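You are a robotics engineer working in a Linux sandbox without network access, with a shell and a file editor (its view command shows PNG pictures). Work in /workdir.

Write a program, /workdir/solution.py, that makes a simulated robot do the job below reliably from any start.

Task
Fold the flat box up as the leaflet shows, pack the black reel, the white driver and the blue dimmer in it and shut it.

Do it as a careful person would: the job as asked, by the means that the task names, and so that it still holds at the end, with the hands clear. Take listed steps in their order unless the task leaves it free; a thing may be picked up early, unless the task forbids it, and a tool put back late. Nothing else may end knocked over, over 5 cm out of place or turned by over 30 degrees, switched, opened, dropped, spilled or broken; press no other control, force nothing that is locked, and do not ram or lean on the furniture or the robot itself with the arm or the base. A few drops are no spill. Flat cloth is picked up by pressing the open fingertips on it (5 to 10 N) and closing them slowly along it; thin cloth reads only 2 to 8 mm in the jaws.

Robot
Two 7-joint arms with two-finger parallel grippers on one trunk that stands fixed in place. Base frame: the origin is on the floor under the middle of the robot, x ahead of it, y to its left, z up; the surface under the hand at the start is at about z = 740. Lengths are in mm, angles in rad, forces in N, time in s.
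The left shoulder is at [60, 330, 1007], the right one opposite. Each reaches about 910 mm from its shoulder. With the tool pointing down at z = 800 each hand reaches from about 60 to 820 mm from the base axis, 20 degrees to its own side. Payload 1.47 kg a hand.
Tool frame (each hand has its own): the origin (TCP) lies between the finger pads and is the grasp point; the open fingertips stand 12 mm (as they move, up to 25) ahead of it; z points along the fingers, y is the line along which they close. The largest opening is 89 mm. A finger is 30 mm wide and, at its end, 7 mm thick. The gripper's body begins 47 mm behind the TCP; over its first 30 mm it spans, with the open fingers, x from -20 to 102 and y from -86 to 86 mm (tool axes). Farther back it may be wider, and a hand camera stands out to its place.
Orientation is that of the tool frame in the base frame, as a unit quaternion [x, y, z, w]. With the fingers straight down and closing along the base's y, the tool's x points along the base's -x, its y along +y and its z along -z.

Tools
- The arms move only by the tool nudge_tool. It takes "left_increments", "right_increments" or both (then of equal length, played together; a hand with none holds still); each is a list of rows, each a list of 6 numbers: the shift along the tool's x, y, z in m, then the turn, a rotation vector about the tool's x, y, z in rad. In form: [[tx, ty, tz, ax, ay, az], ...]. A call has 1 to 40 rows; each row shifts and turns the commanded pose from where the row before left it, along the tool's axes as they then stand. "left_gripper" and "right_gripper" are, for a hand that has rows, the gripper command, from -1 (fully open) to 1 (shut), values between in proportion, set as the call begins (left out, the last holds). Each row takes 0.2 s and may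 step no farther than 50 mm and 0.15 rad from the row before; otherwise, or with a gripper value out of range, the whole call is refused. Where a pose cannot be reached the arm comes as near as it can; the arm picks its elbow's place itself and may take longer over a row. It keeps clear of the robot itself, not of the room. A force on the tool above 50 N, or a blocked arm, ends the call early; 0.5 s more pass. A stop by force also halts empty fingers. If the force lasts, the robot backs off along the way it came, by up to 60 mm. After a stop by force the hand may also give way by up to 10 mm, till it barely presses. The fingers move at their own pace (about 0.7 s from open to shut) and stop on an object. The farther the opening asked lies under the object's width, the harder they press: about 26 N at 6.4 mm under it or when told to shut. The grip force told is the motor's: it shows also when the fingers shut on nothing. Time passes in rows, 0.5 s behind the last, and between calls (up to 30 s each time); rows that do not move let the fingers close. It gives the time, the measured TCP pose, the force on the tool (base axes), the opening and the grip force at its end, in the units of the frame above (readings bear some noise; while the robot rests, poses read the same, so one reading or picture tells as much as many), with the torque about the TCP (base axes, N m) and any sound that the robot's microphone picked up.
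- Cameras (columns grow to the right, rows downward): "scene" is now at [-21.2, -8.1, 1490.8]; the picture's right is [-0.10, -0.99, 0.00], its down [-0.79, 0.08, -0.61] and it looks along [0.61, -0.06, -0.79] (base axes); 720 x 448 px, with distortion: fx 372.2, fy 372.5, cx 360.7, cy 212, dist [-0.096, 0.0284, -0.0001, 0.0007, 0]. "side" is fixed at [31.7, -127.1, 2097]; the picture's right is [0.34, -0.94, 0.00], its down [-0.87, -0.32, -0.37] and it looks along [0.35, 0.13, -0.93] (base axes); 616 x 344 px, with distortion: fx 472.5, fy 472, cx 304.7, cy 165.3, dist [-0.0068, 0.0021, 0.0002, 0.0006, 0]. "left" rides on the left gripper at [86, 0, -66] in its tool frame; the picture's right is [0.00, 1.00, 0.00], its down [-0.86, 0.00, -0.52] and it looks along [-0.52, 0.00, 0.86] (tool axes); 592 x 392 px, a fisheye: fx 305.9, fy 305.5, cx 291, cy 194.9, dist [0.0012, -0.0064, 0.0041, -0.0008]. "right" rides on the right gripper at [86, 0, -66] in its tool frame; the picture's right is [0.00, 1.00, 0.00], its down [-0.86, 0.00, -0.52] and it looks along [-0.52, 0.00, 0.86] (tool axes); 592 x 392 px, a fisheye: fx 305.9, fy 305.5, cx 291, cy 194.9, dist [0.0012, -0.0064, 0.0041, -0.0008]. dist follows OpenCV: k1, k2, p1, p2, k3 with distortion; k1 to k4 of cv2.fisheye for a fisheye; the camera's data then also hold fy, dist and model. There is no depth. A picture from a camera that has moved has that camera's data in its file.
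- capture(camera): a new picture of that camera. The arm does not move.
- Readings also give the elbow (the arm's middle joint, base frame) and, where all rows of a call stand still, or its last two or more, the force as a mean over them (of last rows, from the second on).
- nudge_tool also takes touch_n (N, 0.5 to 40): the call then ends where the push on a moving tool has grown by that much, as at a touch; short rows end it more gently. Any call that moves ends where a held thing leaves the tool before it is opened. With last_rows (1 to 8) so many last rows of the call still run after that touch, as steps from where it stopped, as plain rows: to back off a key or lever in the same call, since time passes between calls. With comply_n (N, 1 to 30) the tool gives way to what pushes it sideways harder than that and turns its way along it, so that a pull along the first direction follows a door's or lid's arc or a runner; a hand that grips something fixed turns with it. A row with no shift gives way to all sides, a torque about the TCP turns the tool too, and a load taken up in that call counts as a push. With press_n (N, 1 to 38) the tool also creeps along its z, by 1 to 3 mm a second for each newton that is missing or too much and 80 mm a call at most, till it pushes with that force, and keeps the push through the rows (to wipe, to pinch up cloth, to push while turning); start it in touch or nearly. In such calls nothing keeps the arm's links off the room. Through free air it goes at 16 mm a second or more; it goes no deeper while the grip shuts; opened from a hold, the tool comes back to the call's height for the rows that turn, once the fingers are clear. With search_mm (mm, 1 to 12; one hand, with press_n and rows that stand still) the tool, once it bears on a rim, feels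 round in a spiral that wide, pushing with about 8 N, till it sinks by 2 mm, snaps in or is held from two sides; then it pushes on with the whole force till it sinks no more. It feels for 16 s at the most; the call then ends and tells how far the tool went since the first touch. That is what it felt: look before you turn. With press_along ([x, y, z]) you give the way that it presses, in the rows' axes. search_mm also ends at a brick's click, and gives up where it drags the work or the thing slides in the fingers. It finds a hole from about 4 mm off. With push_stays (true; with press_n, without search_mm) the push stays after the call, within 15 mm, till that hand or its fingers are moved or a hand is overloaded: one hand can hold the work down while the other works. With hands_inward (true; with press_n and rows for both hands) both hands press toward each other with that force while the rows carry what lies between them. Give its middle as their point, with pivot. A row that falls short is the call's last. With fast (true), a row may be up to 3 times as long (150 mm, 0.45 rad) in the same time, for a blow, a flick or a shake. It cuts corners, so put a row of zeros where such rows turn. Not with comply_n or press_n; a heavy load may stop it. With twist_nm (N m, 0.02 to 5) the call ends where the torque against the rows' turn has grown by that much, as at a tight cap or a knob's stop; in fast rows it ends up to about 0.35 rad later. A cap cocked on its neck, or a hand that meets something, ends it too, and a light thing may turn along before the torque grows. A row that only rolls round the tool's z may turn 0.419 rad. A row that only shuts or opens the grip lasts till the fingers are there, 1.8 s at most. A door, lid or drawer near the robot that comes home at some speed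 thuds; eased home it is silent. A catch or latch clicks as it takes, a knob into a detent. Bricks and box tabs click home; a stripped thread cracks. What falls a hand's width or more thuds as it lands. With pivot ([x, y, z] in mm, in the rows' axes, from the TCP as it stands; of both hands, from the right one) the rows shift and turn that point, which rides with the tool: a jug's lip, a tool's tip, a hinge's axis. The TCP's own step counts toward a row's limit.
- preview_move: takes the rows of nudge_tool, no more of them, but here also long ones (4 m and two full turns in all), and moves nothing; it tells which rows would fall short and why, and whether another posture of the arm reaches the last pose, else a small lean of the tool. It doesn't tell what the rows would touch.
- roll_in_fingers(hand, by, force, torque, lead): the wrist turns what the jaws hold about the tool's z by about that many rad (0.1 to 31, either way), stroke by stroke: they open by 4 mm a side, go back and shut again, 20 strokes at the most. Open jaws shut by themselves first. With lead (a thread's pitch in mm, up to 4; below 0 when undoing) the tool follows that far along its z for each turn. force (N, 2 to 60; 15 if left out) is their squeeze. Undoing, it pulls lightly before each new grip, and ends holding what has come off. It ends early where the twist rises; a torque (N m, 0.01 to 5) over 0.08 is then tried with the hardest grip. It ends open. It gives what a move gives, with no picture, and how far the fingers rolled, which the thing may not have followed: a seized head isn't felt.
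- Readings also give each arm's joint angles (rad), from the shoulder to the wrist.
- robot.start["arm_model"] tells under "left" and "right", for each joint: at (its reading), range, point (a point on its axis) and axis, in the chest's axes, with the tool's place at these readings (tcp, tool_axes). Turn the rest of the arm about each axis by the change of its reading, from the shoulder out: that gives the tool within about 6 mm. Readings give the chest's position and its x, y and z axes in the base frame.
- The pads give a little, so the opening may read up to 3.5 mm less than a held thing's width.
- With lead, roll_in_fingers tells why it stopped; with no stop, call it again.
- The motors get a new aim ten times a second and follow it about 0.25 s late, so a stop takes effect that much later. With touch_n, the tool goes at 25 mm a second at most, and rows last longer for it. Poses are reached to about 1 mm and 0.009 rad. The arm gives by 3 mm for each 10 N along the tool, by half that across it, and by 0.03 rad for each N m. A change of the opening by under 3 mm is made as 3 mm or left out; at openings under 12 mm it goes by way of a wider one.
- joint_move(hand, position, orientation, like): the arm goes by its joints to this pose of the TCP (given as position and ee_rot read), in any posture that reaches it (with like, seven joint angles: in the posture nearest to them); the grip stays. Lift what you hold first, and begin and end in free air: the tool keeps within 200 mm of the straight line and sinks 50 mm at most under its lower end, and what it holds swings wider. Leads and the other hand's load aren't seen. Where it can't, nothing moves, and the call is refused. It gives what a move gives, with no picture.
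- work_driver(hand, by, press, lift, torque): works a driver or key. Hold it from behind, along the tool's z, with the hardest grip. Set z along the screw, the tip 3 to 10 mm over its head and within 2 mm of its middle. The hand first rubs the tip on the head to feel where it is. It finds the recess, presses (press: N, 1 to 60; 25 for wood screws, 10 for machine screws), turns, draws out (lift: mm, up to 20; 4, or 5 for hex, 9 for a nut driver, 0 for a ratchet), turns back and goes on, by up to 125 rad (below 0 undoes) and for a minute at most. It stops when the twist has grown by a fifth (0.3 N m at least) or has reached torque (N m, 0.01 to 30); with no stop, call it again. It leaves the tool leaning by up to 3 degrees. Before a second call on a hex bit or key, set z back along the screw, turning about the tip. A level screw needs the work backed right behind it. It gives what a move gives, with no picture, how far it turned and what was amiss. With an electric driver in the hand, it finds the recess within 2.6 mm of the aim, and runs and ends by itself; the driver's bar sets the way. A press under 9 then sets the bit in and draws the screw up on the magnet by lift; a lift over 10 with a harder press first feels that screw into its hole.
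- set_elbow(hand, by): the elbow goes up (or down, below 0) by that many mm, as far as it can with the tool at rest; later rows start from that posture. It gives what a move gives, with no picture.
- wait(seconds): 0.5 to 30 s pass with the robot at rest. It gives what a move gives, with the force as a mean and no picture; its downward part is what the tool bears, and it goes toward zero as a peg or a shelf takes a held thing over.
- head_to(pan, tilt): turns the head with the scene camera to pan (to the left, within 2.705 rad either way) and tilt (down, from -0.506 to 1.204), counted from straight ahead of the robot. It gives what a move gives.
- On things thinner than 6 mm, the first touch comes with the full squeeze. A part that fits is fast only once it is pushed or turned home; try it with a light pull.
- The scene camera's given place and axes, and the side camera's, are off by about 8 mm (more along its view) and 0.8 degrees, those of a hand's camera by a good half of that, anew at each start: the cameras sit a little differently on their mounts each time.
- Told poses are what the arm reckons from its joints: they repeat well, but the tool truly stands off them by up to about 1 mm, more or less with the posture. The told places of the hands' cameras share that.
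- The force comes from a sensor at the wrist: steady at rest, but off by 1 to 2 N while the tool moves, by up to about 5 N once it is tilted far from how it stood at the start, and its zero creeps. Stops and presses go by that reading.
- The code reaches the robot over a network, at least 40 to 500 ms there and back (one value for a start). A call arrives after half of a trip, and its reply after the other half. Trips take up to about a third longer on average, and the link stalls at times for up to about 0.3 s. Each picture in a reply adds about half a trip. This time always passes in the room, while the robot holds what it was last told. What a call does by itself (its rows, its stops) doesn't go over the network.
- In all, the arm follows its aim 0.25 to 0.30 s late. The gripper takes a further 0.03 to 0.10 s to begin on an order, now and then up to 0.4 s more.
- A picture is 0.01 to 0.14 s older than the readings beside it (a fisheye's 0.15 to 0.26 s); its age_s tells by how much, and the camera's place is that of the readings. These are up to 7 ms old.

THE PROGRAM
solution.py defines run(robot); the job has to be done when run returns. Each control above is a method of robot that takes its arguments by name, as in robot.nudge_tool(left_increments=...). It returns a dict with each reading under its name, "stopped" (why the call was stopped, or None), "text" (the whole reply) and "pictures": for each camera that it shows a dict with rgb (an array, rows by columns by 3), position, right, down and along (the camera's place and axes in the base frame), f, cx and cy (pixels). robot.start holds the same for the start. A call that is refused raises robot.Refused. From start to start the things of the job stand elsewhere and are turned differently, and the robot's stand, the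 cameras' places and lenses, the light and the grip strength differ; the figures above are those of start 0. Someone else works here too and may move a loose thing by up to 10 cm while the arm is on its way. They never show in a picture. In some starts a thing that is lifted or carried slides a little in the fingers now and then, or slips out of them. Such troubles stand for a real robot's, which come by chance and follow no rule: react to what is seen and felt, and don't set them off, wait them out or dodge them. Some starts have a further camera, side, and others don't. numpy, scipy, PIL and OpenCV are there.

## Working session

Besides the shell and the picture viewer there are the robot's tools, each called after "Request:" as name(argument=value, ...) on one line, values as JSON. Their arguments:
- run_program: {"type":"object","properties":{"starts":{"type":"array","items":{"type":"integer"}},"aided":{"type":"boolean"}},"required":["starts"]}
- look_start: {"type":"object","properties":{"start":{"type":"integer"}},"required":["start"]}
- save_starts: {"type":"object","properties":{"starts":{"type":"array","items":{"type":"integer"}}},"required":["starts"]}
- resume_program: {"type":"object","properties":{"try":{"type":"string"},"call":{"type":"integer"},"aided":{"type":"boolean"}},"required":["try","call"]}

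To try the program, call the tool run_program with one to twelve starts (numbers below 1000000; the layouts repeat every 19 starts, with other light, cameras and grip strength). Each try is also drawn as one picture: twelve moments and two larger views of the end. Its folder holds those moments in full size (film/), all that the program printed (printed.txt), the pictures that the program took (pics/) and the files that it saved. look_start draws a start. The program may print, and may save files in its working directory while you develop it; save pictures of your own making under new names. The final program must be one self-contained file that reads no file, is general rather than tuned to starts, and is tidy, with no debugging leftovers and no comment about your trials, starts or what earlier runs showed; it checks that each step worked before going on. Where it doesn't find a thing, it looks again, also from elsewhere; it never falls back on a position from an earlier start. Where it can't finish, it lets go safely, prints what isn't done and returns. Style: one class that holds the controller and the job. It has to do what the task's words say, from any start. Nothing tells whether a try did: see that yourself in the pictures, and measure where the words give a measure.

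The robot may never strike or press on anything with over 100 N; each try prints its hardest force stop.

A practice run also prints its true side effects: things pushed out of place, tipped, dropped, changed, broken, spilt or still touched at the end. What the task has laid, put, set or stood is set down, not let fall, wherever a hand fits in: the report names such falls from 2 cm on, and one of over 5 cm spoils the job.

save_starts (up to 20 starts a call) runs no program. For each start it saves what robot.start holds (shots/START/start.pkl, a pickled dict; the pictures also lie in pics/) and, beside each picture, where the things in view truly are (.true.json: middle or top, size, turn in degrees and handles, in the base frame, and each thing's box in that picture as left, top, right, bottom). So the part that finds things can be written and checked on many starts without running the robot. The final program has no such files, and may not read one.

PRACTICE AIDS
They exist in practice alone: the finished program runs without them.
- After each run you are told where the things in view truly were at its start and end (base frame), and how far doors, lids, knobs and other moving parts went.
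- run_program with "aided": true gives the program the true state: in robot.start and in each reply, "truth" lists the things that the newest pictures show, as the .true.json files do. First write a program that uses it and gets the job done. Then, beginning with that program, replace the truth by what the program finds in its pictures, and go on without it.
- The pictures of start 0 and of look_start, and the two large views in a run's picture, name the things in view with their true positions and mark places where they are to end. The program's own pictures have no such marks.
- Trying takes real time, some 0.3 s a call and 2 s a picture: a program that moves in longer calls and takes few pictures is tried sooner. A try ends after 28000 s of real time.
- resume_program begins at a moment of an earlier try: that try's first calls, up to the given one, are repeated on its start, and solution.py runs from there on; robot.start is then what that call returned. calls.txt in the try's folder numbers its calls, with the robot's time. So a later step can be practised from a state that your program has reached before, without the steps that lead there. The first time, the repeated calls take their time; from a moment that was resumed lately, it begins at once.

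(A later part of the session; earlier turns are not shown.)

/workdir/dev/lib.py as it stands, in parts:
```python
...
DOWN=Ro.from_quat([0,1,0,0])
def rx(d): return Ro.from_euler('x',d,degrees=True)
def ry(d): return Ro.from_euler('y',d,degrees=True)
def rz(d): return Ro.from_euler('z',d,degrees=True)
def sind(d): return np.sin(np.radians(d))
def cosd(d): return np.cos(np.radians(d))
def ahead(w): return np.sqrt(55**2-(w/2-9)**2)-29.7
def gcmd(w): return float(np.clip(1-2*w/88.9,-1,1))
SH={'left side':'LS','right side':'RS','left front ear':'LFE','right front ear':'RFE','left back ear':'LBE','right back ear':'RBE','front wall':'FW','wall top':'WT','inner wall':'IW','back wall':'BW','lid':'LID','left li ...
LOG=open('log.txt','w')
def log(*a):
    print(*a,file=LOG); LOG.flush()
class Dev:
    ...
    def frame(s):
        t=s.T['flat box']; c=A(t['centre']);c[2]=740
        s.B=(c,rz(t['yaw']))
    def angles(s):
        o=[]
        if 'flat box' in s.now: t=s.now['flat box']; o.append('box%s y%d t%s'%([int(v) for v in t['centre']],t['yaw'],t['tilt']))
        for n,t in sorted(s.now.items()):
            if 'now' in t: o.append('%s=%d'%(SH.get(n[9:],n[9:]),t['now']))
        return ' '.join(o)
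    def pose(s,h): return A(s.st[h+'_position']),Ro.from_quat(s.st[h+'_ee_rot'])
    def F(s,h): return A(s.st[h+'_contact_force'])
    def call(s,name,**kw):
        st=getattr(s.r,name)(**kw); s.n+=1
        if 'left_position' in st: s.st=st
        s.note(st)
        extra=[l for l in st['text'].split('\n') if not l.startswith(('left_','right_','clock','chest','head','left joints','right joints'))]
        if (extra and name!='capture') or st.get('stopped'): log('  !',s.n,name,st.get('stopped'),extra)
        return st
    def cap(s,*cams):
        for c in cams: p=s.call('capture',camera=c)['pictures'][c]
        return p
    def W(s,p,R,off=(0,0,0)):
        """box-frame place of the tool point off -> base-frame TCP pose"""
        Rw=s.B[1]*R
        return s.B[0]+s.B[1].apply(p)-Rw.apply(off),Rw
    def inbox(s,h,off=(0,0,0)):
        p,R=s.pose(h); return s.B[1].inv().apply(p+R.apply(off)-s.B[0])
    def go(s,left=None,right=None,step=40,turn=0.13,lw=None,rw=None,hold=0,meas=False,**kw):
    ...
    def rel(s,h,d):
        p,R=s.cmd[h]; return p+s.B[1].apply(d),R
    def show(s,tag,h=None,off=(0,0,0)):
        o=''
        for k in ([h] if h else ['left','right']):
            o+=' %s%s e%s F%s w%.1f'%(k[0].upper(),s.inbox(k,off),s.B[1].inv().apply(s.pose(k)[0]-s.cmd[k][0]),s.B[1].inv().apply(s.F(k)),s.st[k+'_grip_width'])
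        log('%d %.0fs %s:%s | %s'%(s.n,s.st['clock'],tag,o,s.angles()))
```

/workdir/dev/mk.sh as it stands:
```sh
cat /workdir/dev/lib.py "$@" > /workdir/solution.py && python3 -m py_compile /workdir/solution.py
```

```bash
cd /workdir && d=$(ls -d runs/* | tail -1); ls $d $d/pics; cat $d/log.txt
```

```text
runs/003_start7:
calls.txt
film
film.png
log.txt
pics
printed.txt
solution.py

runs/003_start7/pics:
000_left.json
000_left.png
000_right.json
000_right.png
000_scene.json
000_scene.png
000_side.json
000_side.png
003_left.json
003_left.png
006_left.json
006_left.png
008_left.json
008_left.png
010_left.json
010_left.png
013_left.json
013_left.png
016_right.json
016_right.png
019_right.json
019_right.png
021_right.json
021_right.png
023_right.json
023_right.png
056_right.json
056_right.png
060_scene.json
060_scene.png
/workdir/runs/003_start7
0 0s start: L[  3.1  58.5 307.4] e[0. 0. 0.] F[0. 0. 0.] w88.9 R[-104.4 -286.8  342.3] e[0. 0. 0.] F[0. 0. 0.] w88.9 | box[457, 28, 741] y5 t0 BW=0 FW=0 LBE=0 LW=0 LS=0 LID=0 RBE=0 RFE=0 RW=0 RS=0 WT=0
1 2s up: L[  0.1 200.  250.4] e[0.1 0.  0.4] F[-0.3  0.1 -0.1] w88.9 R[  -0.2 -249.3  249.7] e[-0.2  0.7 -0.3] F[0.  0.4 0.2] w88.9 | box[457, 28, 741] y5 t0 BW=0 FW=0 IW=0 LBE=0 LW=0 LID=0 lid flap=0 RBE=0 RFE=0 RW=0 WT=0
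3 4s look: L[ 39.9 214.8 130.2] e[-0.1 -0.2  0.2] F[ 0.2 -0.1 -0.5] w88.9 | box[457, 28, 741] y5 t0 BW=0 FW=0 IW=0 LBE=0 LW=0 LID=0 lid flap=0 RBE=0 RW=0 RS=0 WT=0
5 6s look: L[ 40.6 289.9  90.4] e[ 0.6 -0.1  0.4] F[ 0.2 -0.2 -0.6] w88.9 | box[457, 28, 741] y5 t0 BW=0 FW=0 IW=0 LBE=0 LW=0 LID=0 lid flap=0 RBE=0 RW=0 WT=0
7 8s look: L[-30.1 214.9  69.7] e[-0.1 -0.1 -0.3] F[ 0.1 -0.1 -0.5] w88.9 | box[457, 28, 741] y5 t0 BW=0 IW=0 LBE=0 LW=0 LS=0 LID=0 lid flap=0 RBE=0 RW=0 RS=0 WT=0
9 10s look: L[109.7 215.5  70.2] e[-0.3  0.5  0.2] F[-0.1 -0.2 -0.6] w88.9 | box[457, 28, 741] y5 t0 BW=0 IW=0 LBE=0 LW=0 LID=0 lid flap=0 RBE=0 RW=0 RS=0 WT=0
11 12s look: L[ 40.1  99.5 130.4] e[ 0.1 -0.5  0.4] F[ 0.1 -0.1 -0.6] w88.9 | box[457, 28, 741] y5 t0 BW=0 FW=0 LBE=0 LW=0 LS=0 LID=0 lid flap=0 RBE=0 RFE=0 RW=0 RS=0
14 17s look: R[  39.2 -110.1  129.4] e[-0.8 -0.1 -0.6] F[-0.6  0.2 -0.2] w88.9 | box[457, 28, 741] y5 t0 BW=0 FW=0 IW=0 LFE=0 LS=0 LID=0 lid flap=0 RBE=0 RFE=0 RS=0 WT=0
16 19s look: R[  39.4 -150.    70. ] e[-0.6 -0.   0. ] F[-0.4 -0.1  0.2] w88.9 | box[457, 28, 741] y5 t0 BW=0 FW=0 IW=0 LFE=0 LS=0 LID=0 lid flap=0 RBE=0 RFE=0 RS=0 WT=0
18 21s look: R[ -30.1 -110.2   69.4] e[-0.1 -0.2 -0.6] F[-0.3 -0.3 -0.4] w88.9 | box[457, 28, 741] y5 t0 BW=0 FW=0 IW=0 LBE=0 LFE=0 LS=0 lid flap=0 RBE=0 RFE=0 RS=0 WT=0
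20 23s look: R[ 110.2 -110.3   69.9] e[ 0.2 -0.3 -0.1] F[-0.4 -0.2 -0.3] w88.9 | box[457, 28, 741] y5 t0 BW=0 FW=0 IW=0 LFE=0 LS=0 lid flap=0 RBE=0 RFE=0 RS=0 WT=0
  ! 22 nudge_tool stopped in row 14 (right hand): the force on the tool changed by as much as was asked; the commanded pose now lies on the row's line, as far along as the tool got ["stopped in row 14 (right hand): the force on the tool changed by as much as was asked; the commanded pose now lies on the row's line, as far along as the tool got"]
22 29s touch 89: R[  -9.9 -255.2   -0.3] e[0. 0. 0.] F[ 0.2 -0.1  0.6] w88.9 | box[457, 28, 741] y5 t0 FW=0 IW=0 LFE=0 LW=0 LS=0 LID=0 lid flap=0 RFE=0 RW=0 RS=0 WT=0
23 30s still: R[ -10.  -255.1   -0.3] e[-0.1  0.1  0. ] F[0.1 0.1 0.3] w88.9 | box[457, 28, 741] y5 t0 FW=0 IW=0 LFE=0 LW=0 LS=0 LID=0 lid flap=0 RFE=0 RW=0 RS=0 WT=0
  ! 25 nudge_tool stopped in row 9 (right hand): the force on the tool changed by as much as was asked; the commanded pose now lies on the row's line, as far along as the tool got ["stopped in row 9 (right hand): the force on the tool changed by as much as was asked; the commanded pose now lies on the row's line, as far along as the tool got"]
25 35s touch 50: R[ -10.1 -254.2   -0.4] e[0. 0. 0.] F[-0.  -0.1  0.7] w50.0 | box[457, 28, 741] y5 t0 FW=0 IW=0 LFE=0 LW=0 LS=0 LID=0 lid flap=0 RFE=0 RW=0 RS=0 WT=0
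26 36s still: R[ -10.5 -255.1   -0.2] e[-0.4 -0.9  0.2] F[-0.3  0.   0.4] w50.0 | box[457, 28, 741] y5 t0 FW=0 IW=0 LFE=0 LW=0 LS=0 LID=0 lid flap=0 RFE=0 RW=0 RS=0 WT=0
  ! 28 nudge_tool stopped in row 7 (right hand): the force on the tool changed by as much as was asked; the commanded pose now lies on the row's line, as far along as the tool got ["stopped in row 7 (right hand): the force on the tool changed by as much as was asked; the commanded pose now lies on the row's line, as far along as the tool got"]
28 40s touch 20: R[ -10.4 -255.7   -0.3] e[0. 0. 0.] F[-0.2  0.   0.4] w19.9 | box[457, 28, 741] y5 t0 FW=0 IW=0 LFE=0 LW=0 LS=0 LID=0 lid flap=0 RFE=0 RW=0 RS=0 WT=0
29 42s still: R[ -10.4 -255.8   -0.3] e[-0.  -0.1  0. ] F[-0.2  0.   0. ] w19.9 | box[457, 28, 741] y5 t0 FW=0 IW=0 LFE=0 LW=0 LS=0 LID=0 lid flap=0 RFE=0 RW=0 RS=0 WT=0
  ! 31 nudge_tool stopped in row 8 (right hand): the force on the tool changed by as much as was asked; the commanded pose now lies on the row's line, as far along as the tool got ["stopped in row 8 (right hand): the force on the tool changed by as much as was asked; the commanded pose now lies on the row's line, as far along as the tool got"]
31 46s touch 0: R[ -10.1 -254.4   -0.5] e[0. 0. 0.] F[-0.1  0.2  0.6] w0.0 | box[457, 28, 741] y5 t0 FW=0 IW=0 LFE=0 LW=0 LS=0 LID=0 lid flap=0 RFE=0 RW=0 RS=0 WT=0
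32 47s still: R[ -10.  -254.5   -0.5] e[ 0.1 -0.1  0. ] F[-0.1  0.3  0.3] w0.0 | box[457, 28, 741] y5 t0 FW=0 IW=0 LFE=0 LW=0 LS=0 LID=0 lid flap=0 RFE=0 RW=0 RS=0 WT=0
33 48s press: R[ -10.  -254.5   -0.5] e[ 0.1 -0.1  1. ] F[-1.2 -0.2  3.1] w0.0 | box[457, 28, 741] y5 t0 FW=0 IW=0 LFE=0 LW=0 LS=0 LID=0 lid flap=0 RFE=0 RW=0 RS=0 WT=0
34 50s press: R[ -10.  -254.4   -0.6] e[ 0.1 -0.   1.9] F[-2.4 -0.7  5.9] w0.0 | box[457, 28, 741] y5 t0 FW=0 IW=0 LFE=0 LW=0 LS=0 LID=0 lid flap=0 RFE=0 RW=0 RS=0 WT=0
35 52s press: R[ -10.  -254.4   -0.6] e[ 0.1 -0.   2.9] F[-3.5 -1.1  8.7] w0.0 | box[457, 28, 741] y5 t0 FW=0 IW=0 LFE=0 LW=0 LS=0 LID=0 lid flap=0 RFE=0 RW=0 RS=0 WT=0
36 53s still: R[ -10.  -254.4   -0.6] e[ 0.1 -0.   2.9] F[-3.4 -1.1  8.8] w0.0 | box[457, 28, 741] y5 t0 FW=0 IW=0 LFE=0 LW=0 LS=0 LID=0 lid flap=0 RFE=0 RW=0 RS=0 WT=0
37 54s other: R[ -10.  -254.4   -0.6] e[ 0.1 -0.   2.9] F[-3.4 -1.2  8.8] w0.0 | box[457, 28, 741] y5 t0 FW=0 IW=0 LFE=0 LW=0 LS=0 LID=0 lid flap=0 RFE=0 RW=0 RS=0 WT=0
38 57s slide: R[  -0.7 -254.2   -0.6] e[-0.5  0.2  2.9] F[-5.6  0.3  9.2] w0.0 | box[457, 28, 741] y5 t0 FW=0 IW=0 LFE=0 LW=0 LS=0 LID=0 lid flap=0 RFE=0 RW=0 RS=0 WT=0
39 58s lift: R[  -0.5 -255.    16. ] e[-0.4 -0.6 -0.5] F[-0.1  0.1  0. ] w0.0 | box[457, 28, 741] y5 t0 FW=0 IW=0 LFE=0 LW=0 LS=0 LID=0 lid flap=0 RFE=0 RW=0 RS=0 WT=0
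  ! 41 nudge_tool stopped in row 9 (right hand): the force on the tool changed by as much as was asked; the commanded pose now lies on the row's line, as far along as the tool got ["stopped in row 9 (right hand): the force on the tool changed by as much as was asked; the commanded pose now lies on the row's line, as far along as the tool got"]
41 63s touch card: R[-0.1 -1.1  2.4] e[0. 0. 0.] F[0.2 0.4 0.2] w0.0 | box[457, 28, 741] y5 t0 BW=0 FW=0 IW=0 LBE=0 LFE=0 LS=0 LID=0 RBE=0 RFE=0 RS=0 WT=0
42 65s press: R[-0.1 -1.   2.3] e[0.  0.1 0.9] F[ 0.1 -0.   2.4] w0.0 | box[457, 29, 741] y5 t0 BW=0 FW=0 IW=0 LBE=0 LFE=0 LS=0 LID=0 RBE=0 RFE=0 RS=0 WT=0
43 66s press: R[-0.1 -1.   2.3] e[0.  0.1 1.9] F[-0.7 -1.   4.7] w0.0 | box[457, 29, 741] y5 t0 BW=0 FW=0 IW=0 LBE=0 LFE=0 LS=0 LID=0 RBE=0 RFE=0 RS=0 WT=0
44 68s press: R[-0.1 -1.   2.2] e[0.  0.1 2.8] F[-1.4 -1.8  6.8] w0.0 | box[457, 29, 741] y5 t0 BW=0 FW=0 IW=0 LBE=0 LFE=0 LS=0 LID=0 RBE=0 RFE=0 RS=0 WT=0
46 71s slide: R[8.4 0.6 1.9] e[-1.4  1.7  2.5] F[-3.6 -0.3  6.8] w0.0 | box[463, 30, 741] y5 t0 BW=0 FW=0 IW=0 LBE=0 LFE=0 LS=0 LID=0 RBE=0 RFE=0 RS=0 WT=0
47 72s lift: R[ 9.9 -1.2 19.1] e[ 0.  -0.1 -0.3] F[ 0.   0.1 -0.1] w0.0 | box[463, 30, 742] y5 t0 BW=0 FW=0 IW=0 LBE=0 LFE=0 LS=0 LID=0 RBE=0 RFE=0 RS=0 WT=0
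48 72s end: L[  0.4 330.  250.3] e[0.4 0.  0.3] F[ 0.1 -0.1  0.3] w88.9 R[ 9.9 -1.2 43.7] e[ 0.  -0.1 -0.3] F[ 0.   0.1 -0.1] w0.0 | box[463, 30, 742] y5 t0 BW=0 FW=0 IW=0 LBE=0 LFE=0 LS=0 LID=0 RBE=0 RFE=0 RS=0 WT=0
```

```bash
cd /workdir && cat > dev/cam.py <<'E'
import numpy as np, cv2, json
def load(path):
    p=json.load(open(path[:-4]+'.json')); p={k:(np.array(v) if isinstance(v,list) else v) for k,v in p.items()}
    p['rgb']=cv2.imread(path)[:,:,::-1].copy(); return p
def project(p,P):
    d=np.asarray(P,float)-p['position']
    x,y,z=d@p['right'],d@p['down'],d@p['along']
    k=p['dist']
    if p['model']=='fisheye':
        r=np.hypot(x,y)+1e-9; t=np.arctan2(r,z); t2=t*t
        s=t*(1+t2*(k[0]+t2*(k[1]+t2*(k[2]+t2*k[3]))))/r
        u,v=x*s,y*s; ok=t<1.08
    else:
        zz=np.maximum(z,1e-6);a,b=x/zz,y/zz; r2=a*a+b*b
        s=1+r2*(k[0]+r2*(k[1]+r2*k[4]))
        u=a*s+2*k[2]*a*b+k[3]*(r2+2*a*a); v=b*s+k[2]*(r2+2*b*b)+2*k[3]*a*b; ok=(z>0)&(r2<2.5)
    return np.where(ok,u*p['f']+p['cx'],-1e4),np.where(ok,v*p['fy']+p['cy'],-1e4)
def ortho(p,c,yaw,x0,x1,y0,y1,z,s):
    X,Y=np.meshgrid(np.arange(x0,x1,1/s),np.arange(y1,y0,-1/s))
    a=np.radians(yaw)
    P=np.stack([c[0]+np.cos(a)*X-np.sin(a)*Y,c[1]+np.sin(a)*X+np.cos(a)*Y,X*0+z],-1)
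    u,v=project(p,P)
    return cv2.remap(p['rgb'],u.astype('f4'),v.astype('f4'),cv2.INTER_CUBIC)
def grid(im,x0,x1,y0,y1,s,st=20):
    o=im.copy()
    for x in range(int(np.ceil(x0/st))*st,int(x1),st):
        cv2.line(o,(int((x-x0)*s),0),(int((x-x0)*s),im.shape[0]),(0,255,255),1)
    for y in range(int(np.ceil(y0/st))*st,int(y1),st):
        cv2.line(o,(0,int((y1-y)*s)),(im.shape[1],int((y1-y)*s)),(0,255,255),1)
    o=cv2.addWeighted(o,0.25,im,0.75,0)
    for x in range(int(np.ceil(x0/st))*st,int(x1),st): cv2.putText(o,str(x),(int((x-x0)*s)+2,12),0,0.4,(255,255,0),1)
    for y in range(int(np.ceil(y0/st))*st,int(y1),st): cv2.putText(o,str(y),(2,int((y1-y)*s)-2),0,0.4,(255,255,0),1)
    return o
E
python3 -c "
import sys; sys.path.insert(0,'dev')
from cam import *
d='runs/003_start7/pics/'
a=grid(ortho(load(d+'003_left.png'),(457.2,28.4),5,-150,150,60,340,743,4),-150,150,60,340,4)
b=grid(ortho(load(d+'016_right.png'),(457.2,28.4),5,-150,150,-210,-50,743,4),-150,150,-210,-50,4)
cv2.imwrite('dev/a.png',np.vstack([a,b])[:,:,::-1])
"
```

```text
(no output)
```

View /workdir/dev/a.png

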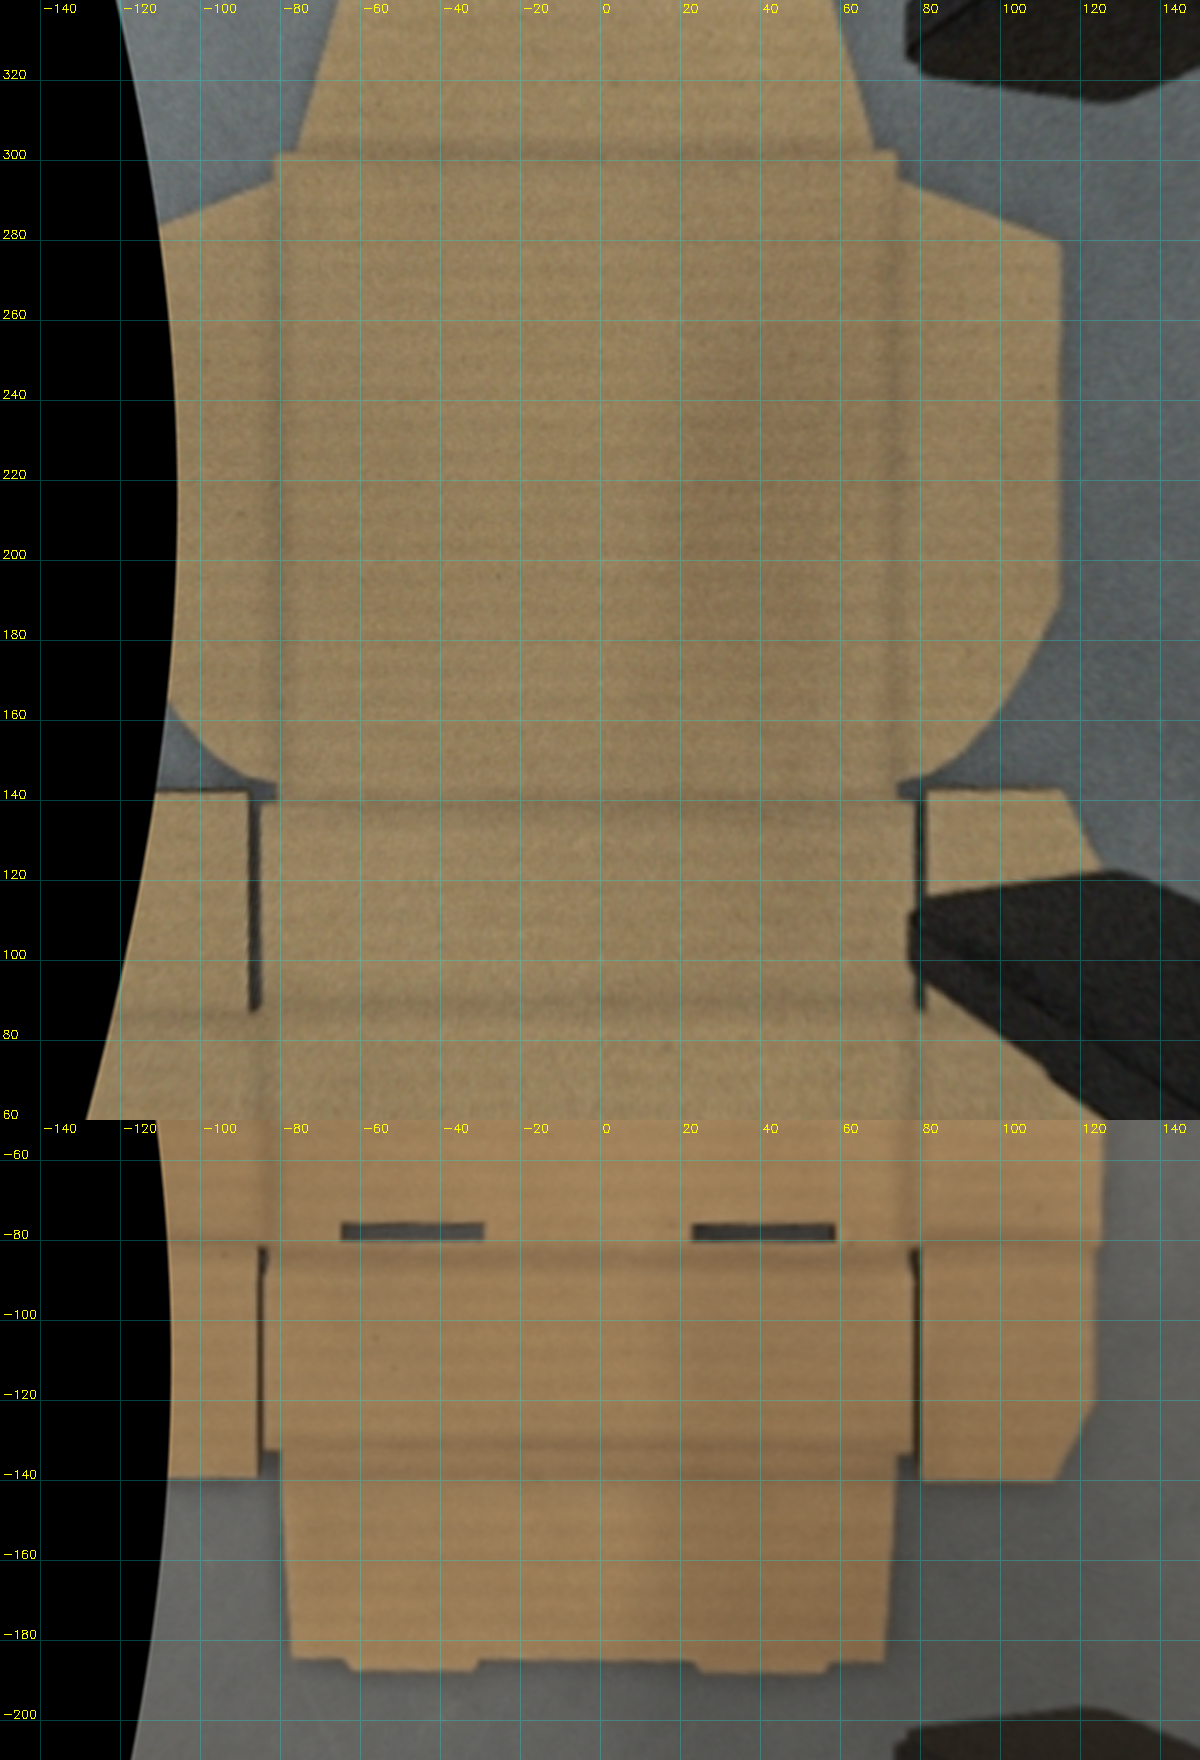

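```bash
cd /workdir
cat > dev/l.sh <<'E'
d=$(ls -d /workdir/runs/* | tail -1); echo $d; cut -c1-${1:-230} $d/log.txt
E
python3 - <<'E'
s=open('/workdir/dev/lib.py').read()
s=s.replace("log('  !',s.n,name,st.get('stopped'),extra)","log('  !',s.n,name,[e[:150] for e in extra])")
s=s.replace("if 'now' in t: o","if 'now' in t and t['now']!=0: o").replace("'lid':'LID',","'lid':'LID','lid flap':'LF',")
open('/workdir/dev/lib.py','w').write(s)
E
cat > dev/e2.py <<'E'
def run(robot):
    d=Dev(robot); d.frame(); d.show('start')
    T=[0,0,24.6]
    d.go(left=[d.W([30,100,200],rz(90)*DOWN),d.W([30,0,150],rz(180)*DOWN)],right=d.W([-150,-150,150],DOWN),lw=89,rw=0)
    RH=rx(0)*ry(10)*rz(180)*DOWN
    d.go(left=d.W([20,0,10],RH,[15,0,12.3]))
    d.go(left=d.rel('left',[0,0,-15]),step=3,hold=2); d.show('hold','left',[15,0,12.3])
    E=[-15.5,0,24.6]
    for push in (1,2.):
        d.go(right=[d.W([-137,0,30],DOWN,E),d.W([-137,0,0.3],DOWN,E)],hold=2); d.show('down','right',E)
        d.go(right=d.rel('right',[10,0,0]),step=0.7,touch_n=2); d.show('touch','right',E)
        x0=d.inbox('right',E)[0]
        r=49.3-push
        for a in (0,5,10,20,30,45):
            d.go(right=d.W([x0+49.3-r*cosd(a),0,0.3+r*sind(a)],DOWN,E),step=2,hold=2); d.show('lift %d'%a,'right',E)
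        d.cap('right')
        d.go(right=d.rel('right',[-30,0,0]),step=5,hold=2); d.show('off','right',E)
    R=ry(-4)*rz(-90)*DOWN; E=[0,-15,ahead(30)]
    d.go(right=d.W([-137,-20,60],R,E),rw=30)
    for push in (1,2.):
        d.go(right=[d.W([-137,-20,30],R,E),d.W([-137,-20,1.5],R,E)],hold=2); d.show('down','right',E)
        d.go(right=d.rel('right',[10,0,0]),step=0.7,touch_n=2); d.show('touch','right',E)
        x0=d.inbox('right',E)[0]
        r=49.3-push
        for a in (0,5,10,20,30):
            d.go(right=d.W([x0+49.3-r*cosd(a),-20,1.5+r*sind(a)],R,E),step=2,hold=2); d.show('lift %d'%a,'right',E)
        d.cap('right')
        d.go(right=d.rel('right',[-15,0,0]),step=5,hold=2); d.show('off','right',E)
E
sh dev/mk.sh dev/e2.py
```

```text
(no output)
```

Request:
run_program(starts=[7], aided=true)

```text
start 7: the program ran to its end; ended at 85 s after 42 calls; force stops 0; side effects: kit box is still touched; picture: runs/004_start7/film.png
truly, at the start (base frame, mm): flat box middle [457.0, 28.0, 741.0], turned 5.0 degrees; black reel middle [365.0, -288.0, 748.0], turned -18.0 degrees; flat box inside top [457.0, 30.0, 743.0], turned 5.0 degrees; white driver middle [465.0, -347.0, 749.0], turned 151.0 degrees; blue dimmer middle [636.0, -242.0, 749.0], turned -98.0 degrees; flat box back wall middle [448.0, 139.0, 741.0], turned to -0.0 degrees (shut 90.0, open 0.0); flat box right back ear middle [553.0, 148.0, 741.0], turned to 0.0 degrees (shut 90.0, open 0.0); flat box right side middle [563.0, 38.0, 741.0], turned to 0.0 degrees (shut 90.0, open 0.0); flat box left back ear middle [342.0, 130.0, 741.0], turned to 0.0 degrees (shut 90.0, open 0.0); flat box left side middle [351.0, 19.0, 741.0], turned to 0.0 degrees (shut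 90.0, open 0.0); flat box lid middle [438.0, 245.0, 741.0], turned to 0.0 degrees (shut 90.0, open 0.0); flat box front wall middle [467.0, -82.0, 741.0], turned to -0.0 degrees (shut 90.0, open 0.0); flat box right lid wing middle [534.0, 256.0, 741.0], turned to 0.0 degrees (shut 90.0, open 0.0); flat box left lid wing middle [343.0, 240.0, 741.0], turned to 0.0 degrees (shut 90.0, open 0.0); flat box wall top middle [469.0, -110.0, 741.0], turned to -0.0 degrees (shut 90.0, open 0.0); flat box right front ear middle [572.0, -75.0, 741.0], turned to -0.0 degrees (shut 90.0, open 0.0)
truly, at the end (base frame, mm): flat box middle [461.0, 28.0, 742.0], turned 5.0 degrees; black reel middle [365.0, -288.0, 748.0], turned -18.0 degrees; flat box inside top [461.0, 30.0, 743.0], turned 5.0 degrees; white driver middle [465.0, -347.0, 749.0], turned 151.0 degrees; blue dimmer middle [636.0, -242.0, 749.0], turned -98.0 degrees; flat box left side middle [355.0, 19.0, 741.0], turned to -0.0 degrees (shut 90.0, open 0.0); flat box right side middle [567.0, 38.0, 742.0], turned to 0.0 degrees (shut 90.0, open 0.0); flat box left front ear middle [365.0, -93.0, 742.0], turned to 0.0 degrees (shut 90.0, open 0.0); flat box front wall middle [471.0, -83.0, 742.0], turned to 0.0 degrees (shut 90.0, open 0.0); flat box back wall middle [451.0, 139.0, 741.0], turned to -0.0 degrees (shut 90.0, open 0.0); flat box wall top middle [473.0, -111.0, 742.0], turned to -0.0 degrees (shut 90.0, open 0.0); flat box left back ear middle [345.0, 129.0, 742.0], turned to 0.0 degrees (shut 90.0, open 0.0); flat box right front ear middle [577.0, -74.0, 742.0], turned to 0.0 degrees (shut 90.0, open 0.0); flat box right back ear middle [556.0, 148.0, 742.0], turned to 0.0 degrees (shut 90.0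, open 0.0); flat box inner wall middle [476.0, -138.0, 742.0], turned to -0.0 degrees (shut 90.0, open 0.0); flat box lid middle [441.0, 244.0, 741.0], turned to 0.0 degrees (shut 90.0, open 0.0)
truly, parts that move: flat box back wall turns from 90 (shut) to 0 (open) degrees: -0 at the start, -0 to -0 on the way, -0 at the end; flat box right back ear turns from 90 (shut) to 0 (open) degrees: 0 at the start, 0 to 0 on the way, 0 at the end; flat box right side turns from 90 (shut) to 0 (open) degrees: 0 at the start, 0 to 0 on the way, 0 at the end; flat box left back ear turns from 90 (shut) to 0 (open) degrees: 0 at the start, 0 to 0 on the way, 0 at the end; flat box left side turns from 90 (shut) to 0 (open) degrees: 0 at the start, 0 to 0.6 on the way, -0 at the end; flat box lid turns from 90 (shut) to 0 (open) degrees: 0 at the start, 0 to 0 on the way, 0 at the end; flat box front wall turns from 90 (shut) to 0 (open) degrees: -0 at the start, -0 to -0 on the way, 0 at the end; flat box right lid wing turns from 90 (shut) to 0 (open) degrees: 0 at the start, 0 to 0 on the way, 0 at the end
```

```bash
sh /workdir/dev/l.sh
```

```text
/workdir/runs/004_start7
0 0s start: L[  3.1  58.5 307.4] e[0. 0. 0.] F[0. 0. 0.] w88.9 R[-104.4 -286.8  342.3] e[0. 0. 0.] F[0. 0. 0.] w88.9 | box[457, 28, 741] y5 t0
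3 10s hold: L[20.1 -1.4  2.3] e[ 0.  -1.4  7.3] F[-4.4  2.8 13.7] w89.2 | box[458, 28, 741] y5 t0
4 12s down: R[-137.8   -0.7   -0.3] e[-0.8 -0.6 -0.6] F[ 0.1 -0.   0.7] w0.0 | box[458, 28, 741] y5 t0
  ! 5 nudge_tool ["stopped in row 15 (right hand): the force on the tool changed by as much as was asked; the commanded pose now lies on the row's line, as far along as "]
5 16s touch: R[-128.8    0.     0.5] e[0. 0. 0.] F[-0.2  0.   0.2] w0.0 | box[458, 28, 741] y5 t0
6 17s lift 0: R[-128.4   -0.5   -0.4] e[-0.5 -0.5 -0.7] F[-2.  -0.4  1.1] w0.0 | box[458, 28, 741] y5 t0
7 19s lift 5: R[-127.3   -0.3    3.6] e[ 0.4 -0.3 -0.9] F[-0.1  0.   0.2] w0.0 | box[460, 28, 741] y5 t0 LS=0
8 21s lift 10: R[-127.    -0.1    7.8] e[ 0.2 -0.1 -0.9] F[0.2 0.2 0.1] w0.0 | box[460, 28, 741] y5 t0 LS=0
9 23s lift 20: R[-125.1    0.2   16.4] e[-0.2  0.3 -0.4] F[0.  0.4 0.1] w0.0 | box[460, 28, 741] y5 t0 LS=0
10 25s lift 30: R[-121.6   -0.1   23.9] e[-0.3 -0.  -0.6] F[-0.3 -0.2  0.2] w0.0 | box[460, 28, 741] y5 t0 LS=0
11 28s lift 45: R[-113.8   -0.4   33.6] e[-0.1 -0.3 -0.9] F[-0.2 -0.2  0.1] w0.0 | box[460, 28, 741] y5 t0 LS=0
13 30s off: R[-144.2   -0.7   33.9] e[-0.5 -0.7 -0.6] F[-0.  -0.1  0.1] w0.0 | box[460, 28, 741] y5 t0 LS=0
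14 32s down: R[-136.    -0.4   -0.3] e[ 1.  -0.4 -0.6] F[0.9 0.5 2.2] w0.0 | box[460, 28, 741] y5 t0 LS=0
  ! 15 nudge_tool ["stopped in row 4 (right hand): the force on the tool changed by as much as was asked; the commanded pose now lies on the row's line, as far along as t"]
15 33s touch: R[-137.2   -1.    -0.3] e[0. 0. 0.] F[-0.1  0.   0.6] w0.0 | box[460, 28, 741] y5 t0 LS=0
16 35s lift 0: R[-135.3    1.2   -0.2] e[-0.1  1.2 -0.5] F[-0.1  0.   0.2] w0.0 | box[460, 28, 742] y5 t0 LS=0
17 37s lift 5: R[-134.4    1.     4.3] e[ 0.6  1.1 -0.1] F[-0.4  0.   0.4] w0.0 | box[460, 28, 742] y5 t0 LS=0
18 39s lift 10: R[-134.     0.5    8.4] e[ 0.4  0.5 -0.1] F[ 0.   0.1 -0.1] w0.0 | box[460, 28, 742] y5 t0 LS=0
19 41s lift 20: R[-131.7    0.7   16.5] e[0.6 0.7 0. ] F[-0.3 -0.4 -0.1] w0.0 | box[460, 28, 742] y5 t0 LS=0
20 43s lift 30: R[-128.6    0.7   24.2] e[0.3 0.8 0.2] F[-0.1  0.1  0.6] w0.0 | box[460, 28, 742] y5 t0 LS=0
21 46s lift 45: R[-120.5    0.8   33.7] e[ 0.8  0.9 -0. ] F[-0.3  0.3 -0.1] w0.0 | box[460, 28, 742] y5 t0 LS=0
23 48s off: R[-150.4    1.1   33.3] e[ 0.9  1.2 -0.4] F[ 0.1  0.3 -0.1] w0.0 | box[460, 28, 742] y5 t0 LS=0
25 53s down: R[-136.8  -19.     1.5] e[0.3 1.  0. ] F[-0.  -0.2  0. ] w30.1 | box[460, 28, 742] y5 t0 LS=0
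26 57s touch: R[-126.3  -19.     1.6] e[0.7 1.  0.1] F[-0.1  0.1  0.2] w30.1 | box[461, 28, 742] y5 t0 LS=0
27 58s lift 0: R[-124.8  -19.3    2.8] e[0.6 0.6 1.2] F[-0.9  0.3  2. ] w30.1 | box[461, 28, 742] y5 t0
28 60s lift 5: R[-124.2  -19.4    6.1] e[0.9 0.6 0.4] F[ 0.1 -0.2 -0.2] w30.1 | box[461, 28, 742] y5 t0
29 62s lift 10: R[-123.1  -19.4   10.4] e[1.5 0.6 0.6] F[-0.  -0.2  0. ] w30.1 | box[461, 28, 742] y5 t0
30 64s lift 20: R[-121.4  -19.2   18.4] e[1.  0.8 0.4] F[ 0.   0.1 -0.1] w30.1 | box[461, 28, 742] y5 t0
31 66s lift 30: R[-117.9  -19.2   26.3] e[1.  0.7 0.7] F[ 0.1 -0.  -0.1] w30.1 | box[461, 28, 742] y5 t0
33 68s off: R[-133.1  -19.4   26.4] e[0.8 0.6 0.8] F[0.4 0.1 0. ] w30.1 | box[461, 28, 742] y5 t0
34 70s down: R[-136.7  -19.1    2.2] e[0.3 0.9 0.7] F[ 0.1  0.2 -0.3] w30.1 | box[461, 28, 742] y5 t0
35 73s touch: R[-125.5  -19.7    3.2] e[1.5 0.3 1.7] F[ 0.1 -0.3  0.1] w30.1 | box[461, 28, 742] y5 t0
36 75s lift 0: R[-121.8  -19.3    3. ] e[1.7 0.7 1.5] F[-0.1 -0.2  0.2] w30.1 | box[461, 28, 742] y5 t0
37 77s lift 5: R[-121.7  -19.3    7.5] e[1.6 0.7 1.9] F[0.  0.1 0. ] w30.1 | box[461, 28, 742] y5 t0
38 78s lift 10: R[-121.3  -19.4   11.2] e[1.4 0.5 1.5] F[-0.1 -0.2 -0.1] w30.1 | box[461, 28, 742] y5 t0
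39 81s lift 20: R[-119.   -19.3   19.1] e[1.6 0.6 1.5] F[0.1 0.2 0. ] w30.1 | box[461, 28, 742] y5 t0
40 83s lift 30: R[-116.4  -19.3   26.8] e[0.7 0.7 1.7] F[ 0.1  0.5 -0.1] w30.1 | box[461, 28, 742] y5 t0
42 85s off: R[-131.   -19.7   26.8] e[1.2 0.3 1.7] F[ 0.1  0.2 -0.1] w30.1 | box[461, 28, 742] y5 t0
```

```bash
cd /workdir && sed -i "s/\[e\[:150\] for e in extra\]/[e[:36] if 'as much as was asked' in e else e[:170] for e in extra]/; s/t\['now'\]!=0/abs(t['now'])>=1/" dev/lib.py && cat > dev/e2.py <<'E'
def run(robot):
    d=Dev(robot); d.frame(); d.show('start')
    d.go(left=[d.W([30,100,200],rz(90)*DOWN),d.W([30,0,150],rz(180)*DOWN)],right=d.W([-150,-150,150],DOWN),lw=89,rw=0)
    RH=rx(0)*ry(10)*rz(180)*DOWN
    d.go(left=d.W([20,0,10],RH,[15,0,12.3]))
    d.go(left=d.rel('left',[0,0,-22]),step=3,hold=2); d.show('hold','left',[15,0,12.3])
    def trial(R,E,w,N,y=0):
        d.frame()
        d.go(right=[d.W([-139,y,30],R,E)],rw=w,hold=2)
        d.go(right=[d.W([-139,y,-0.7],R,E)],step=10,hold=2); d.show('down','right',E)
        d.go(right=d.rel('right',[8,0,0]),step=2,hold=2)
        for k in range(12):
            f=-d.B[1].inv().apply(d.F('right'))[0]
            if f>N: break
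            d.go(right=d.rel('right',[0.8,0,0]),step=2,hold=2)
        d.show('push','right',E)
        for k in range(6):
            z=1.5*(k+1)
            d.go(right=d.rel('right',[1.5*z/49,0,1.5]),step=1,hold=2); d.show('lift','right',E)
            if abs(d.F('right')[0])<0.7: break
        else:
            for k in range(5):
                z=9+5*(k+.5)
                d.go(right=d.rel('right',[5*z/np.sqrt(49**2-z*z),0,5]),step=2,hold=2); d.show('lift','right',E)
                if abs(d.F('right')[0])<0.7: break
        d.go(right=d.rel('right',[-35,0,0]),step=5,hold=2); d.show('off','right',E)
    trial(DOWN,[-15.5,0,24.6],0,5)
    trial(DOWN,[-15.5,0,24.6],0,10)
    trial(rz(-90)*DOWN,[0,7,24.6],0,7,-20)
    trial(ry(-4)*rz(-90)*DOWN,[0,-30,ahead(60)],60,7,-20)
E
sh dev/mk.sh dev/e2.py
```

```text
(no output)
```

Request:
run_program(starts=[7], aided=true)

```text
start 7: the program ran to its end; ended at 134 s after 79 calls; force stops 0; side effects: kit box is still touched; picture: runs/005_start7/film.png
truly, at the start (base frame, mm): flat box middle [457.0, 28.0, 741.0], turned 5.0 degrees; black reel middle [365.0, -288.0, 748.0], turned -18.0 degrees; flat box inside top [457.0, 30.0, 743.0], turned 5.0 degrees; white driver middle [465.0, -347.0, 749.0], turned 151.0 degrees; blue dimmer middle [636.0, -242.0, 749.0], turned -98.0 degrees; flat box back wall middle [448.0, 139.0, 741.0], turned to -0.0 degrees (shut 90.0, open 0.0); flat box right back ear middle [553.0, 148.0, 741.0], turned to 0.0 degrees (shut 90.0, open 0.0); flat box right side middle [563.0, 38.0, 741.0], turned to 0.0 degrees (shut 90.0, open 0.0); flat box left back ear middle [342.0, 130.0, 741.0], turned to 0.0 degrees (shut 90.0, open 0.0); flat box left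 side middle [351.0, 19.0, 741.0], turned to 0.0 degrees (shut 90.0, open 0.0); flat box lid middle [438.0, 245.0, 741.0], turned to 0.0 degrees (shut 90.0, open 0.0); flat box front wall middle [467.0, -82.0, 741.0], turned to -0.0 degrees (shut 90.0, open 0.0); flat box right lid wing middle [534.0, 256.0, 741.0], turned to 0.0 degrees (shut 90.0, open 0.0); flat box left lid wing middle [343.0, 240.0, 741.0], turned to 0.0 degrees (shut 90.0, open 0.0); flat box wall top middle [469.0, -110.0, 741.0], turned to -0.0 degrees (shut 90.0, open 0.0); flat box right front ear middle [572.0, -75.0, 741.0], turned to -0.0 degrees (shut 90.0, open 0.0)
truly, at the end (base frame, mm): flat box middle [464.0, 26.0, 741.0], turned 5.0 degrees; black reel middle [365.0, -288.0, 748.0], turned -18.0 degrees; flat box inside top [464.0, 28.0, 743.0], turned 5.0 degrees; white driver middle [465.0, -347.0, 749.0], turned 151.0 degrees; blue dimmer middle [636.0, -242.0, 749.0], turned -98.0 degrees; flat box left side middle [359.0, 17.0, 742.0], turned to 0.0 degrees (shut 90.0, open 0.0); flat box right side middle [570.0, 35.0, 742.0], turned to 0.0 degrees (shut 90.0, open 0.0); flat box left front ear middle [368.0, -95.0, 742.0], turned to 0.0 degrees (shut 90.0, open 0.0); flat box front wall middle [474.0, -85.0, 742.0], turned to 0.0 degrees (shut 90.0, open 0.0); flat box back wall middle [455.0, 137.0, 741.0], turned to 0.0 degrees (shut 90.0, open 0.0); flat box wall top middle [476.0, -112.0, 742.0], turned to -0.0 degrees (shut 90.0, open 0.0); flat box left back ear middle [349.0, 128.0, 742.0], turned to 0.0 degrees (shut 90.0, open 0.0); flat box right front ear middle [579.0, -77.0, 742.0], turned to 0.0 degrees (shut 90.0, open 0.0); flat box right back ear middle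 [560.0, 146.0, 742.0], turned to 0.0 degrees (shut 90.0, open 0.0); flat box inner wall middle [478.0, -140.0, 742.0], turned to -0.0 degrees (shut 90.0, open 0.0); flat box lid middle [446.0, 243.0, 741.0], turned to -0.0 degrees (shut 90.0, open 0.0)
truly, parts that move: flat box back wall turns from 90 (shut) to 0 (open) degrees: -0 at the start, -0 to -0 on the way, 0 at the end; flat box right back ear turns from 90 (shut) to 0 (open) degrees: 0 at the start, 0 to 0 on the way, 0 at the end; flat box right side turns from 90 (shut) to 0 (open) degrees: 0 at the start, 0 to 0 on the way, 0 at the end; flat box left back ear turns from 90 (shut) to 0 (open) degrees: 0 at the start, 0 to 0 on the way, 0 at the end; flat box left side turns from 90 (shut) to 0 (open) degrees: 0 at the start, 0 to 8.3 on the way, 0 at the end; flat box lid turns from 90 (shut) to 0 (open) degrees: 0 at the start, 0 to 0 on the way, -0 at the end; flat box front wall turns from 90 (shut) to 0 (open) degrees: -0 at the start, -0 to -0 on the way, 0 at the end; flat box right lid wing turns from 90 (shut) to 0 (open) degrees: 0 at the start, 0 to 0 on the way, 0 at the end
```

```bash
sh /workdir/dev/l.sh
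```

```text
/workdir/runs/005_start7
0 0s start: L[  3.1  58.5 307.4] e[0. 0. 0.] F[0. 0. 0.] w88.9 R[-104.4 -286.8  342.3] e[0. 0. 0.] F[0. 0. 0.] w88.9 | box[457, 28, 741] y5 t0
3 10s hold: L[21.2 -2.6  1.7] e[ 1.  -2.7 13.5] F[-9.1  5.7 26.9] w89.6 | box[458, 28, 741] y5 t0
5 14s down: R[-139.6    0.5   -0.4] e[-0.6  0.5  0.3] F[-1.5 -1.   3.7] w0.0 | box[458, 28, 741] y5 t0
13 26s push: R[-128.9   -0.2   -0.5] e[-3.4 -0.1  0.3] F[-6.2 -2.   5.9] w0.0 | box[459, 27, 741] y5 t0
14 28s lift: R[-128.3   -0.2   -0.4] e[-2.8 -0.1 -1.1] F[-4.2 -0.3  0.4] w0.0 | box[460, 27, 741] y5 t0
15 29s lift: R[-128.4   -0.3    0.6] e[-3.  -0.2 -1.6] F[-3.  -0.  -0.7] w0.0 | box[460, 27, 741] y5 t0 LS=1
16 31s lift: R[-128.1   -0.2    2.3] e[-2.8 -0.1 -1.4] F[-2.9  0.3 -1.2] w0.0 | box[460, 27, 741] y5 t0 LS=3
17 32s lift: R[-125.3    0.3    5.8] e[-0.4  0.4  0.5] F[-0.2  0.1  0. ] w0.0 | box[460, 27, 741] y5 t0 LS=1
18 35s off: R[-160.5    0.3    5.2] e[-0.6  0.3 -0.1] F[ 0.2 -0.2  0.1] w0.0 | box[460, 27, 741] y5 t0 LS=1
20 39s down: R[-139.8   -0.2   -0.4] e[-0.8 -0.2  0.3] F[0.1 0.3 1.5] w0.0 | box[460, 27, 741] y5 t0 LS=1
31 54s push: R[-129.     0.1   -0.5] e[-5.8  0.2  0.3] F[-10.2  -3.6   6.9] w0.0 | box[461, 27, 741] y5 t0 LS=1
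32 56s lift: R[-128.5    0.1   -0.3] e[-5.3  0.2 -0.9] F[-7.4 -1.9  1. ] w0.0 | box[462, 27, 741] y5 t0 LS=1
33 58s lift: R[-128.    -0.2    0.9] e[-4.9 -0.1 -1.3] F[-5.7 -0.2 -1. ] w0.0 | box[462, 27, 741] y5 t0 LS=2
34 59s lift: R[-127.9   -0.2    2.6] e[-4.9 -0.1 -1.1] F[-5.2  0.3 -2.1] w0.0 | box[462, 27, 741] y5 t0 LS=4
35 61s lift: R[-127.4   -0.1    3.9] e[-4.7 -0.1 -1.3] F[-4.9  0.4 -2.3] w0.0 | box[462, 27, 741] y5 t0 LS=6
36 62s lift: R[-127.4   -0.3    5.3] e[-4.9 -0.3 -1.4] F[-4.7  0.6 -2.3] w0.0 | box[462, 27, 741] y5 t0 LS=7
37 64s lift: R[-127.3   -0.4    5.9] e[-5.  -0.3 -2.2] F[-5.4 -0.8 -2.6] w0.0 | box[462, 27, 741] y5 t0 LS=8
38 66s lift: R[-121.8    0.4   14.2] e[-1.   0.5  0.9] F[-0.1 -0.3  0. ] w0.0 | box[462, 27, 741] y5 t0
39 68s off: R[-156.9    0.5   14.4] e[-1.   0.5  1.1] F[ 0.3  0.3 -0.2] w0.0 | box[462, 27, 741] y5 t0
41 74s down: R[-140.5  -20.8    0. ] e[-1.6 -0.8  0.7] F[ 0.2 -0.  -0.1] w0.0 | box[462, 27, 741] y5 t0
54 92s push: R[-122.6  -20.1    2.3] e[-1.4 -0.2  3. ] F[-2.3 -0.4  4.8] w0.0 | box[463, 27, 741] y5 t0
55 94s lift: R[-122.3  -20.3    2.5] e[-1.  -0.3  1.7] F[-0.6  0.2  2.2] w0.0 | box[463, 27, 741] y5 t0
56 96s off: R[-157.6  -20.6    2.2] e[-1.4 -0.6  1.4] F[ 0.   0.2 -0.3] w0.0 | box[463, 26, 741] y5 t0
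58 100s down: R[-140.5  -20.5    0.3] e[-1.4 -0.5  0.8] F[ 0.2  0.4 -0.2] w59.8 | box[463, 26, 741] y5 t0
67 113s push: R[-129.6  -20.3   -0.1] e[-4.6 -0.2  0.1] F[-8.  -0.3  1.9] w61.6 | box[463, 26, 741] y5 t0
68 114s lift: R[-129.6  -20.4   -0. ] e[-4.7 -0.3 -1.3] F[-7.8 -0.1  0.1] w61.6 | box[463, 26, 741] y5 t0
69 116s lift: R[-129.2  -20.5    1.4] e[-4.5 -0.4 -1.3] F[-7.  -0.1 -1. ] w61.2 | box[463, 26, 741] y5 t0 LS=1
70 118s lift: R[-129.   -20.6    3. ] e[-4.4 -0.5 -1.2] F[-7.2  0.2 -1.4] w61.2 | box[463, 26, 741] y5 t0 LS=3
71 119s lift: R[-128.8  -20.7    4.5] e[-4.4 -0.6 -1.2] F[-6.5  0.7 -1.6] w61.2 | box[463, 26, 741] y5 t0 LS=5
72 121s lift: R[-128.7  -20.8    5.5] e[-4.5 -0.7 -1.6] F[-6.1  0.7 -2.1] w61.2 | box[463, 26, 741] y5 t0 LS=6
73 122s lift: R[-128.5  -20.9    6.8] e[-4.7 -0.8 -1.7] F[-6.2 -0.9 -2.1] w61.2 | box[463, 26, 741] y5 t0 LS=8
74 124s lift: R[-124.5  -20.2   12. ] e[-2.1 -0.2 -1.4] F[-2.2  0.3 -3.1] w59.5 | box[464, 26, 741] y5 t0
75 126s lift: R[-124.3  -21.5   14.8] e[-3.3 -1.2 -4. ] F[-2.8  2.1 -9.4] w58.8 | box[464, 26, 741] y5 t0
76 128s lift: R[-124.6  -21.5   17.1] e[-5.8 -1.2 -7.1] F[ -2.6   1.6 -14.5] w58.1 | box[464, 26, 741] y5 t0
77 129s lift: R[-123.6  -22.4   20.4] e[-7.8 -2.  -8.9] F[ -5.7   1.8 -17.5] w57.7 | box[464, 26, 741] y5 t0
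78 131s lift: R[-121.7  -23.    23. ] e[-10.   -2.4 -11.5] F[ -7.8   2.1 -20.8] w56.7 | box[464, 26, 741] y5 t0
79 134s off: R[-147.4  -20.7   33. ] e[-1.6 -0.7 -0.3] F[ 0.2  0.3 -0.2] w59.8 | box[464, 26, 741] y5 t0
```

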